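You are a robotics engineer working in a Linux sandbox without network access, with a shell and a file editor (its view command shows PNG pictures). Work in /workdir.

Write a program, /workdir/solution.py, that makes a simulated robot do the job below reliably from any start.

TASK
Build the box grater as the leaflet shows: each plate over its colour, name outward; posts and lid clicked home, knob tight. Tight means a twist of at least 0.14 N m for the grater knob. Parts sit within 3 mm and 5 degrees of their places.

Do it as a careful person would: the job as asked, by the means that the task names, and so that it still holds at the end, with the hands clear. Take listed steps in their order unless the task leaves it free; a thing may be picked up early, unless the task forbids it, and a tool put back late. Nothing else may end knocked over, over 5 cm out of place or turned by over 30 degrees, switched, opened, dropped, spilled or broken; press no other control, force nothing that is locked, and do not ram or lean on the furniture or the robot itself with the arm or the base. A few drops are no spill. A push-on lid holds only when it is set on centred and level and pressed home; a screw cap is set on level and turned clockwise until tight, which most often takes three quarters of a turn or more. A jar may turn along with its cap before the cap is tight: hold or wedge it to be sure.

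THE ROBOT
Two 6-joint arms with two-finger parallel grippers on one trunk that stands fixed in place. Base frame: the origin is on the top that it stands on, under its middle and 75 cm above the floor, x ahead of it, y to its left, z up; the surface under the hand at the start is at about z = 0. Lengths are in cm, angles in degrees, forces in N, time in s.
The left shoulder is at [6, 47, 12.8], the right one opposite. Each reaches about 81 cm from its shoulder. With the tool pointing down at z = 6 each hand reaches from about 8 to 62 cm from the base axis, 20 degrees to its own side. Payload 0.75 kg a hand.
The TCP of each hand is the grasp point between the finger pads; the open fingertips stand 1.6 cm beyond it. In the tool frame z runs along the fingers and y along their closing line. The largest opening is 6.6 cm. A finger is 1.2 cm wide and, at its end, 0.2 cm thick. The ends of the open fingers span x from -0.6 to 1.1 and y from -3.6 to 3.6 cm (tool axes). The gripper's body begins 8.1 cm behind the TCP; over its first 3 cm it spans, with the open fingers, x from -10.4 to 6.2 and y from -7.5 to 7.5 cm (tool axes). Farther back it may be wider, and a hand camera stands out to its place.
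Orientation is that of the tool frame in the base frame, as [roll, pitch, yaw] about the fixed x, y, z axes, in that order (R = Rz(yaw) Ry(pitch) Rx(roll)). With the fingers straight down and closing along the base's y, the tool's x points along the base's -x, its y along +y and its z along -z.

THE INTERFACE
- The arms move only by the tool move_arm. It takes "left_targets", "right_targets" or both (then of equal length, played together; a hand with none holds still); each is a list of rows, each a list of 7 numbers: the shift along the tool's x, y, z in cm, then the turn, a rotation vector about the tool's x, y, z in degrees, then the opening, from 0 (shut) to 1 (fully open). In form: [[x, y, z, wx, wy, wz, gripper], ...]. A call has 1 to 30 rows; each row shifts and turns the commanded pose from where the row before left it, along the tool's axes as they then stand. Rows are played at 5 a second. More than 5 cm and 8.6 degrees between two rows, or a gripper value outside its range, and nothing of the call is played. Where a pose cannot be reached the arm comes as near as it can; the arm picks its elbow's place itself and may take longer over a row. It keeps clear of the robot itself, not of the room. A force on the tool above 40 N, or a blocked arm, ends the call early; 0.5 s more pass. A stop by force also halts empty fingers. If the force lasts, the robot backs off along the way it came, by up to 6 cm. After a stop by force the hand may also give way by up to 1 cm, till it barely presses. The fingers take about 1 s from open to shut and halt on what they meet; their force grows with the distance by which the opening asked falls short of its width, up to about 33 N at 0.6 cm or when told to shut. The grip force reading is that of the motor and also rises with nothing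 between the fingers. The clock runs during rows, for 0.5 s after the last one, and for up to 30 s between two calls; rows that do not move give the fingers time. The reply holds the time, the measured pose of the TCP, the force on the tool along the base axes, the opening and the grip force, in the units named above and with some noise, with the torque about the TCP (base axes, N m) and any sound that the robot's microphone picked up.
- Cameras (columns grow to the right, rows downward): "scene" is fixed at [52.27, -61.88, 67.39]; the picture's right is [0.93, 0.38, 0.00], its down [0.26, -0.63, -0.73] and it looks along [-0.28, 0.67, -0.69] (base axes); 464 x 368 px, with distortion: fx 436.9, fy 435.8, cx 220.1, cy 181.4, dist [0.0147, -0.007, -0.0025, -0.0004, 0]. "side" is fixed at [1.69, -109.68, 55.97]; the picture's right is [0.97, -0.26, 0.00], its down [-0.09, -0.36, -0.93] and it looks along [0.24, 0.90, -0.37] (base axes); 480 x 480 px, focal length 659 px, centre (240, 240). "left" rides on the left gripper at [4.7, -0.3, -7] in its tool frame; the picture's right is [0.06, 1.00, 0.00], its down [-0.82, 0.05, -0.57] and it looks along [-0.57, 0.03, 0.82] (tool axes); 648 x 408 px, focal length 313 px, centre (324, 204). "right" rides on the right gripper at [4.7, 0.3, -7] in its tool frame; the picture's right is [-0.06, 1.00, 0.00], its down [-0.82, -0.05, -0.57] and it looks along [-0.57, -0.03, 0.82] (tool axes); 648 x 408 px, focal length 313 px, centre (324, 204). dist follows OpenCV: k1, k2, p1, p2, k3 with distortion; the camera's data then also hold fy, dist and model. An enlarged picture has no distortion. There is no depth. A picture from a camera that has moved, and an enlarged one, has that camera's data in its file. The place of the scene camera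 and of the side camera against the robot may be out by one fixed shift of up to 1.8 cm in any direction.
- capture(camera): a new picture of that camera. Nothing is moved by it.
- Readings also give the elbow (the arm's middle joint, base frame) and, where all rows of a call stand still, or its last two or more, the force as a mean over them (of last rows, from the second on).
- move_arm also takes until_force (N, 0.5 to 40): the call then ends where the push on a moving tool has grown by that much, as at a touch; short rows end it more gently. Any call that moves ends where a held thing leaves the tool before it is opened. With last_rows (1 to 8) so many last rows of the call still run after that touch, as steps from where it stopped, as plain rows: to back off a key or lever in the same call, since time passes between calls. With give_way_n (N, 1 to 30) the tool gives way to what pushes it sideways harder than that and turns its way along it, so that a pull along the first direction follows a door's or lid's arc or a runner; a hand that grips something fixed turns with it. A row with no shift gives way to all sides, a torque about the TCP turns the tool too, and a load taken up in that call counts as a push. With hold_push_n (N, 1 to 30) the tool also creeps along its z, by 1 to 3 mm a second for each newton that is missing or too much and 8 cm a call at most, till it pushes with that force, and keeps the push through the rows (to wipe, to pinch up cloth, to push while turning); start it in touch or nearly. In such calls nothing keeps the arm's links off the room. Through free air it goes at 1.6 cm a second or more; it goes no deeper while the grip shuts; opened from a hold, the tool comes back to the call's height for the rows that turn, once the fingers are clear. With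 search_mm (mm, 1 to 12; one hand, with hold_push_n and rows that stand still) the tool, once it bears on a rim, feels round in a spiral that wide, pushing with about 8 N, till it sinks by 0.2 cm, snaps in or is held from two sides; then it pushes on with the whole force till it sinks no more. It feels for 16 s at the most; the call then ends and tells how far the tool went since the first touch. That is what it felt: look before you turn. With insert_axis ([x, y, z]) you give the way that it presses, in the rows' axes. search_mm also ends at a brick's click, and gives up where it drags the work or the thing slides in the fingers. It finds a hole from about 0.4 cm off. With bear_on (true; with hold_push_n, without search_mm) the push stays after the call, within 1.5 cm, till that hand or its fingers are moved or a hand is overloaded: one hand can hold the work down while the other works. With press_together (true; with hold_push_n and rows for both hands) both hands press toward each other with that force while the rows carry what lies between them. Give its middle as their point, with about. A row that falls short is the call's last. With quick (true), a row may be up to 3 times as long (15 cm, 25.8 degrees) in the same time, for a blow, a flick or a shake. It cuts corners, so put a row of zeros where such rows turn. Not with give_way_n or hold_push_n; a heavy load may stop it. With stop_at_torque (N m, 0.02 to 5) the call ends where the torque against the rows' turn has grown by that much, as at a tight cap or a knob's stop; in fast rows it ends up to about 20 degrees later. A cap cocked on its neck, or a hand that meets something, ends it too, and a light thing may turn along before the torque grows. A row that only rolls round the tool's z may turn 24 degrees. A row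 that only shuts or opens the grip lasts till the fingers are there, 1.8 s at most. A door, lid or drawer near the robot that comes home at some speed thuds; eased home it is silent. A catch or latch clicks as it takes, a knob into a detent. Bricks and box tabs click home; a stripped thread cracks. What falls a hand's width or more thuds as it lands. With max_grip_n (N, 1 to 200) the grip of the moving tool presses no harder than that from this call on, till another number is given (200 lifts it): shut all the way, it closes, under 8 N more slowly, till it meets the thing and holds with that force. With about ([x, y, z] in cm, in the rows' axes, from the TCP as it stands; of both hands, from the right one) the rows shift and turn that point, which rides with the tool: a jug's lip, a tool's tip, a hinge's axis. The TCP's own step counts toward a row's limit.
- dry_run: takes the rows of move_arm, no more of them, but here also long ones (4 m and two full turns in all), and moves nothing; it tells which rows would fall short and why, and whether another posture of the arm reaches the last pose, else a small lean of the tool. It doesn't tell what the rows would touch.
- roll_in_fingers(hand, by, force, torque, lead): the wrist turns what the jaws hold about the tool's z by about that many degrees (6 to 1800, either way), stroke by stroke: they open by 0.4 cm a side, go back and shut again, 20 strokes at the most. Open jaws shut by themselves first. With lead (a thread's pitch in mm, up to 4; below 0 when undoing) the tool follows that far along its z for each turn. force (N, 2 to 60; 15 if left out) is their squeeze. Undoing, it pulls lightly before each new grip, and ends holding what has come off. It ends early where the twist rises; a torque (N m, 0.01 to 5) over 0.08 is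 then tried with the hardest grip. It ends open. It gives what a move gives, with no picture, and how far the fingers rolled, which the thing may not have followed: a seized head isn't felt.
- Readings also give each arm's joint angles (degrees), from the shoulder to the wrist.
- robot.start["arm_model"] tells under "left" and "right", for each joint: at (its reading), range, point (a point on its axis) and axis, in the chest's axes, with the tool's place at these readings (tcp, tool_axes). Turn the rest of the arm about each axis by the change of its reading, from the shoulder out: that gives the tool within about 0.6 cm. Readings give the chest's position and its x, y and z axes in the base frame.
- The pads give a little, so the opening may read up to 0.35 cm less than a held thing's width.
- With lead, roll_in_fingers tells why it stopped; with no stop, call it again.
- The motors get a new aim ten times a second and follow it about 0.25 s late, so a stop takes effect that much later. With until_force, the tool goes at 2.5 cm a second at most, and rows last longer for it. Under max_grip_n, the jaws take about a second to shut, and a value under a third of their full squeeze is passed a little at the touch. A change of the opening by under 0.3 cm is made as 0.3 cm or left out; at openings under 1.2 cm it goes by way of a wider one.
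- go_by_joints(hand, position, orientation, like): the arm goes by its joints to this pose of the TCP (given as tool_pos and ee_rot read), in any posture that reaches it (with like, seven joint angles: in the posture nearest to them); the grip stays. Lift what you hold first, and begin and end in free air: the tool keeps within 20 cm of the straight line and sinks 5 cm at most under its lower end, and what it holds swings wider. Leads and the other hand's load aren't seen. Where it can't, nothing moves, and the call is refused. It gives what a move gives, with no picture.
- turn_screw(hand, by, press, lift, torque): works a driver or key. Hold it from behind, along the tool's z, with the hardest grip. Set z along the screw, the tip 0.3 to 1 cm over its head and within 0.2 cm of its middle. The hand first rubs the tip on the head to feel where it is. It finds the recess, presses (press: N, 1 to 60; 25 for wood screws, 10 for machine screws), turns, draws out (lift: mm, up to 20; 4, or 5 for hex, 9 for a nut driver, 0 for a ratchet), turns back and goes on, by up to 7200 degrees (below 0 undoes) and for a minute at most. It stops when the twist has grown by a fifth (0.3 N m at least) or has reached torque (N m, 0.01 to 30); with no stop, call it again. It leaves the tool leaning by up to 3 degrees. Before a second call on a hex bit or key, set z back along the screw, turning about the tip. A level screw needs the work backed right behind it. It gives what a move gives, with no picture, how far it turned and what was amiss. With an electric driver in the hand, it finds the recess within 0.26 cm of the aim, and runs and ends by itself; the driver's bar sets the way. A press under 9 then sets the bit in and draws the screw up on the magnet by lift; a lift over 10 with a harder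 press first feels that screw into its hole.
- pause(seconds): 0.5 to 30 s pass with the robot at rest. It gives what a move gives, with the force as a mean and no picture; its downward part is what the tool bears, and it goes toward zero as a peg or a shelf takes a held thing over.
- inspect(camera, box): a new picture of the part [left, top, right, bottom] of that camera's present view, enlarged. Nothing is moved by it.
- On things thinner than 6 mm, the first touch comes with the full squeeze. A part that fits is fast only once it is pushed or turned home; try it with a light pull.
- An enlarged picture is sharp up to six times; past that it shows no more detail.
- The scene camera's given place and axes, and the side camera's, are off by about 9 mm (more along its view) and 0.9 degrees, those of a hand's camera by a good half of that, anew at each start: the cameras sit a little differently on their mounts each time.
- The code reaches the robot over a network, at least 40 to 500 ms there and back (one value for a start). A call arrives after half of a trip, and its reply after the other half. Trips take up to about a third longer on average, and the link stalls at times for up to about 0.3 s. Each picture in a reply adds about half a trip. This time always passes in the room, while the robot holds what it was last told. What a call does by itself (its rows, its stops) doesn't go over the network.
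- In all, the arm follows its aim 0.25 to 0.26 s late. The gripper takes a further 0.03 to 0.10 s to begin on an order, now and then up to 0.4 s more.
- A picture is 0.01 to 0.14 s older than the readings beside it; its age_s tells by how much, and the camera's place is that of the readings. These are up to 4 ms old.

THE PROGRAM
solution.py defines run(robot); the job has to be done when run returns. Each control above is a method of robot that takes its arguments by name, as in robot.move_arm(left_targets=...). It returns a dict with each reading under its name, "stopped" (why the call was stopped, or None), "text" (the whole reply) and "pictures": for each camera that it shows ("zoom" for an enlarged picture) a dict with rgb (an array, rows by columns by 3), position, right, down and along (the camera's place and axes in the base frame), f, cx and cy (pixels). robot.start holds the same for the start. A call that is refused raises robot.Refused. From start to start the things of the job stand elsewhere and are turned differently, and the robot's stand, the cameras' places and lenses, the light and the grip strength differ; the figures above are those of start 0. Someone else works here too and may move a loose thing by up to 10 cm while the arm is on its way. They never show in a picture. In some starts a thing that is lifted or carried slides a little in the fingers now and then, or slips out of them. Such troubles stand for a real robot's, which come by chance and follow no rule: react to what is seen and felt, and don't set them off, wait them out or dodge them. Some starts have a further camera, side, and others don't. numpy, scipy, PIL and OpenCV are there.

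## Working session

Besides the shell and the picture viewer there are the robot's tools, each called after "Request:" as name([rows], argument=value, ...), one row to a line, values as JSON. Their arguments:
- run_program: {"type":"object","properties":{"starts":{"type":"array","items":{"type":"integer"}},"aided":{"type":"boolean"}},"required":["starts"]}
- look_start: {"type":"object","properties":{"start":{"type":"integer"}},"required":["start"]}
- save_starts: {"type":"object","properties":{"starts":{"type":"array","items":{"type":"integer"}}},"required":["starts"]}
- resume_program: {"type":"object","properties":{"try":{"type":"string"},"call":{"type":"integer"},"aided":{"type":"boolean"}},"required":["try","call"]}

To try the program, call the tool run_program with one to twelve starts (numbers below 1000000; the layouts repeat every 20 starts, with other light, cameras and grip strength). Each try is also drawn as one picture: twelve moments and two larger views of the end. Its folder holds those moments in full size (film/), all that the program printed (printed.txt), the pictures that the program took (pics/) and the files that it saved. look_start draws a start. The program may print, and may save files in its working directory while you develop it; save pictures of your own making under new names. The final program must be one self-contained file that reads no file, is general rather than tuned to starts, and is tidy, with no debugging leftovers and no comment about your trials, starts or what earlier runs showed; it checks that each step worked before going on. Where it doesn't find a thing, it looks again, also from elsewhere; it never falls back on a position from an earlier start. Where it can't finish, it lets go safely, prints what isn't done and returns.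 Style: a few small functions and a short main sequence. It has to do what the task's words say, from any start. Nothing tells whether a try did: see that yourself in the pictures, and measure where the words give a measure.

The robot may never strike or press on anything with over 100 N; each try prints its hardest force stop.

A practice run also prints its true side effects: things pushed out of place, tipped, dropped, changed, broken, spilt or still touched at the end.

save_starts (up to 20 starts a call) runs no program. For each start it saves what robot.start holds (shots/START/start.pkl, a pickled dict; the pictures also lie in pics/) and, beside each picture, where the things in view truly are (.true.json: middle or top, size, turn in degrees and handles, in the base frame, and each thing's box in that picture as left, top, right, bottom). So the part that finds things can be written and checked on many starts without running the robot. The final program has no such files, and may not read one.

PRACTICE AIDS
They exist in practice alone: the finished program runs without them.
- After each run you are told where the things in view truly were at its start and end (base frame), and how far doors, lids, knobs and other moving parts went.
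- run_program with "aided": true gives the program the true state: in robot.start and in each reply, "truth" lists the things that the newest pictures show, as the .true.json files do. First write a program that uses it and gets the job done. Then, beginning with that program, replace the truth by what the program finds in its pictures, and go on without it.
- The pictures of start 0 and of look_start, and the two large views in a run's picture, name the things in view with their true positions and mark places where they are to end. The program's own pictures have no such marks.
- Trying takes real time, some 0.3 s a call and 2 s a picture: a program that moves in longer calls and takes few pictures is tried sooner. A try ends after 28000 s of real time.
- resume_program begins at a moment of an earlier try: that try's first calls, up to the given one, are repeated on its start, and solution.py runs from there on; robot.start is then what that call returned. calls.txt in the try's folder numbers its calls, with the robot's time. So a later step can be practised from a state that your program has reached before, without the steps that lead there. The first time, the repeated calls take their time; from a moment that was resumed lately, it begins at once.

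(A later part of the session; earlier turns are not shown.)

View /tmp/m.png

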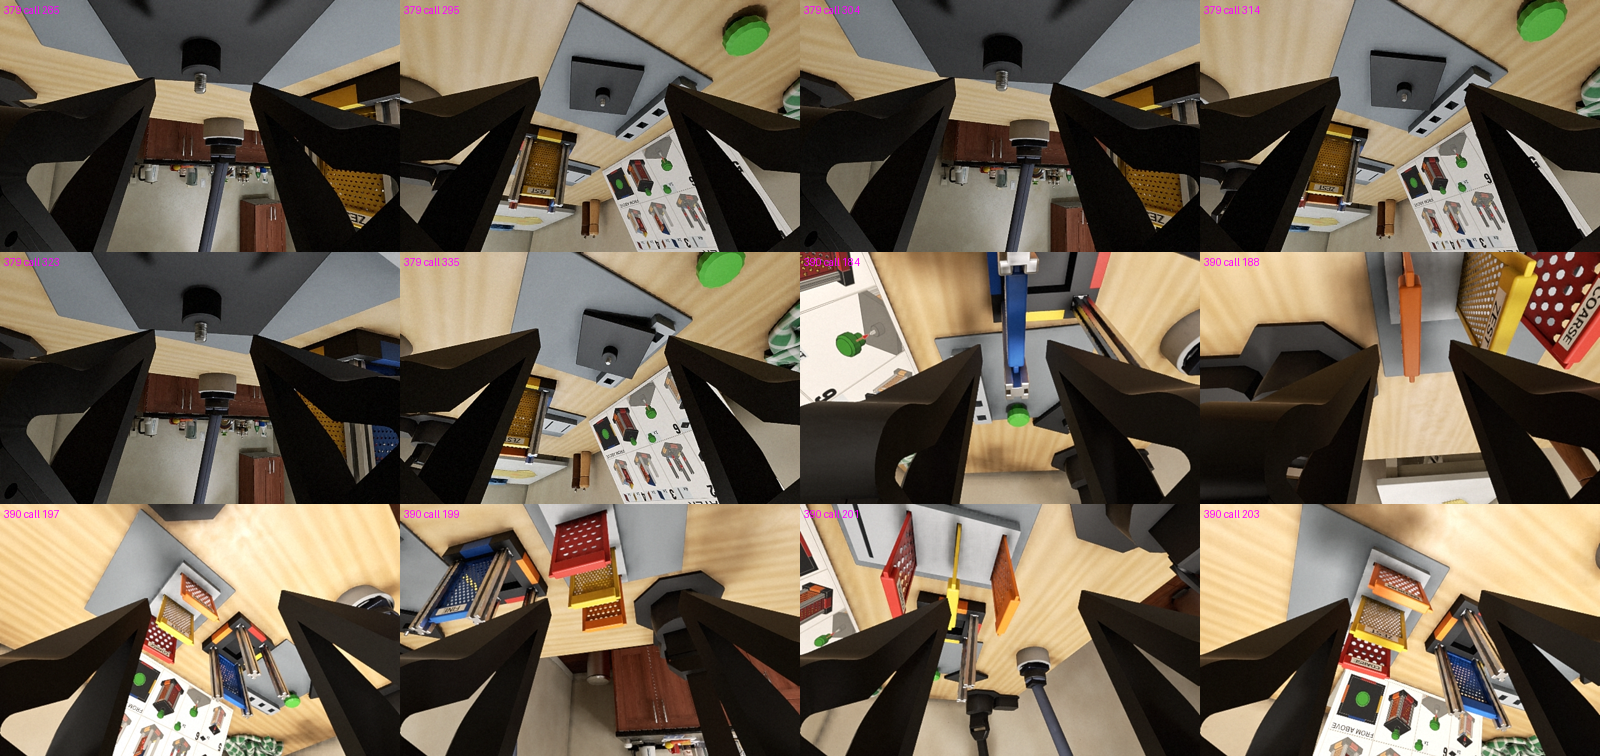

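View /tmp/m2.png

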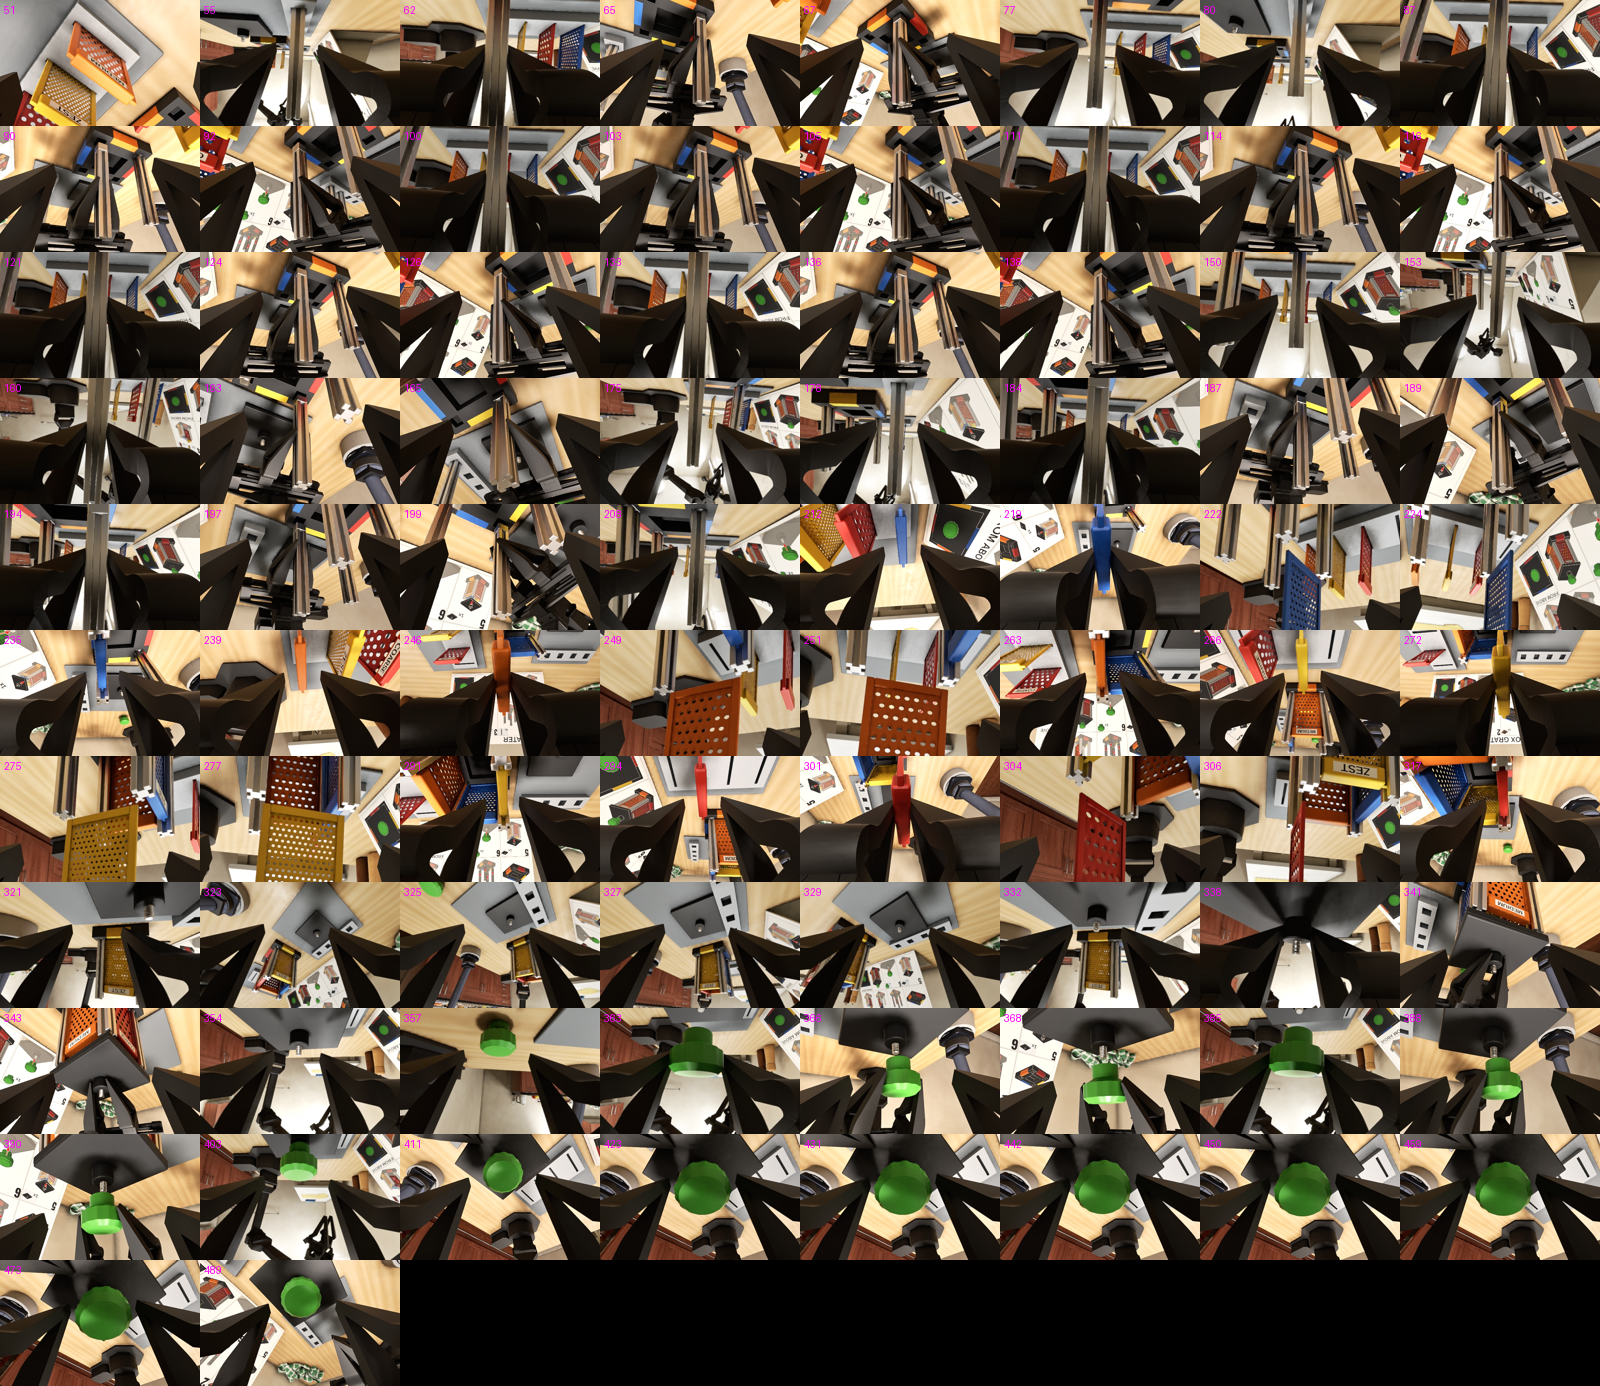

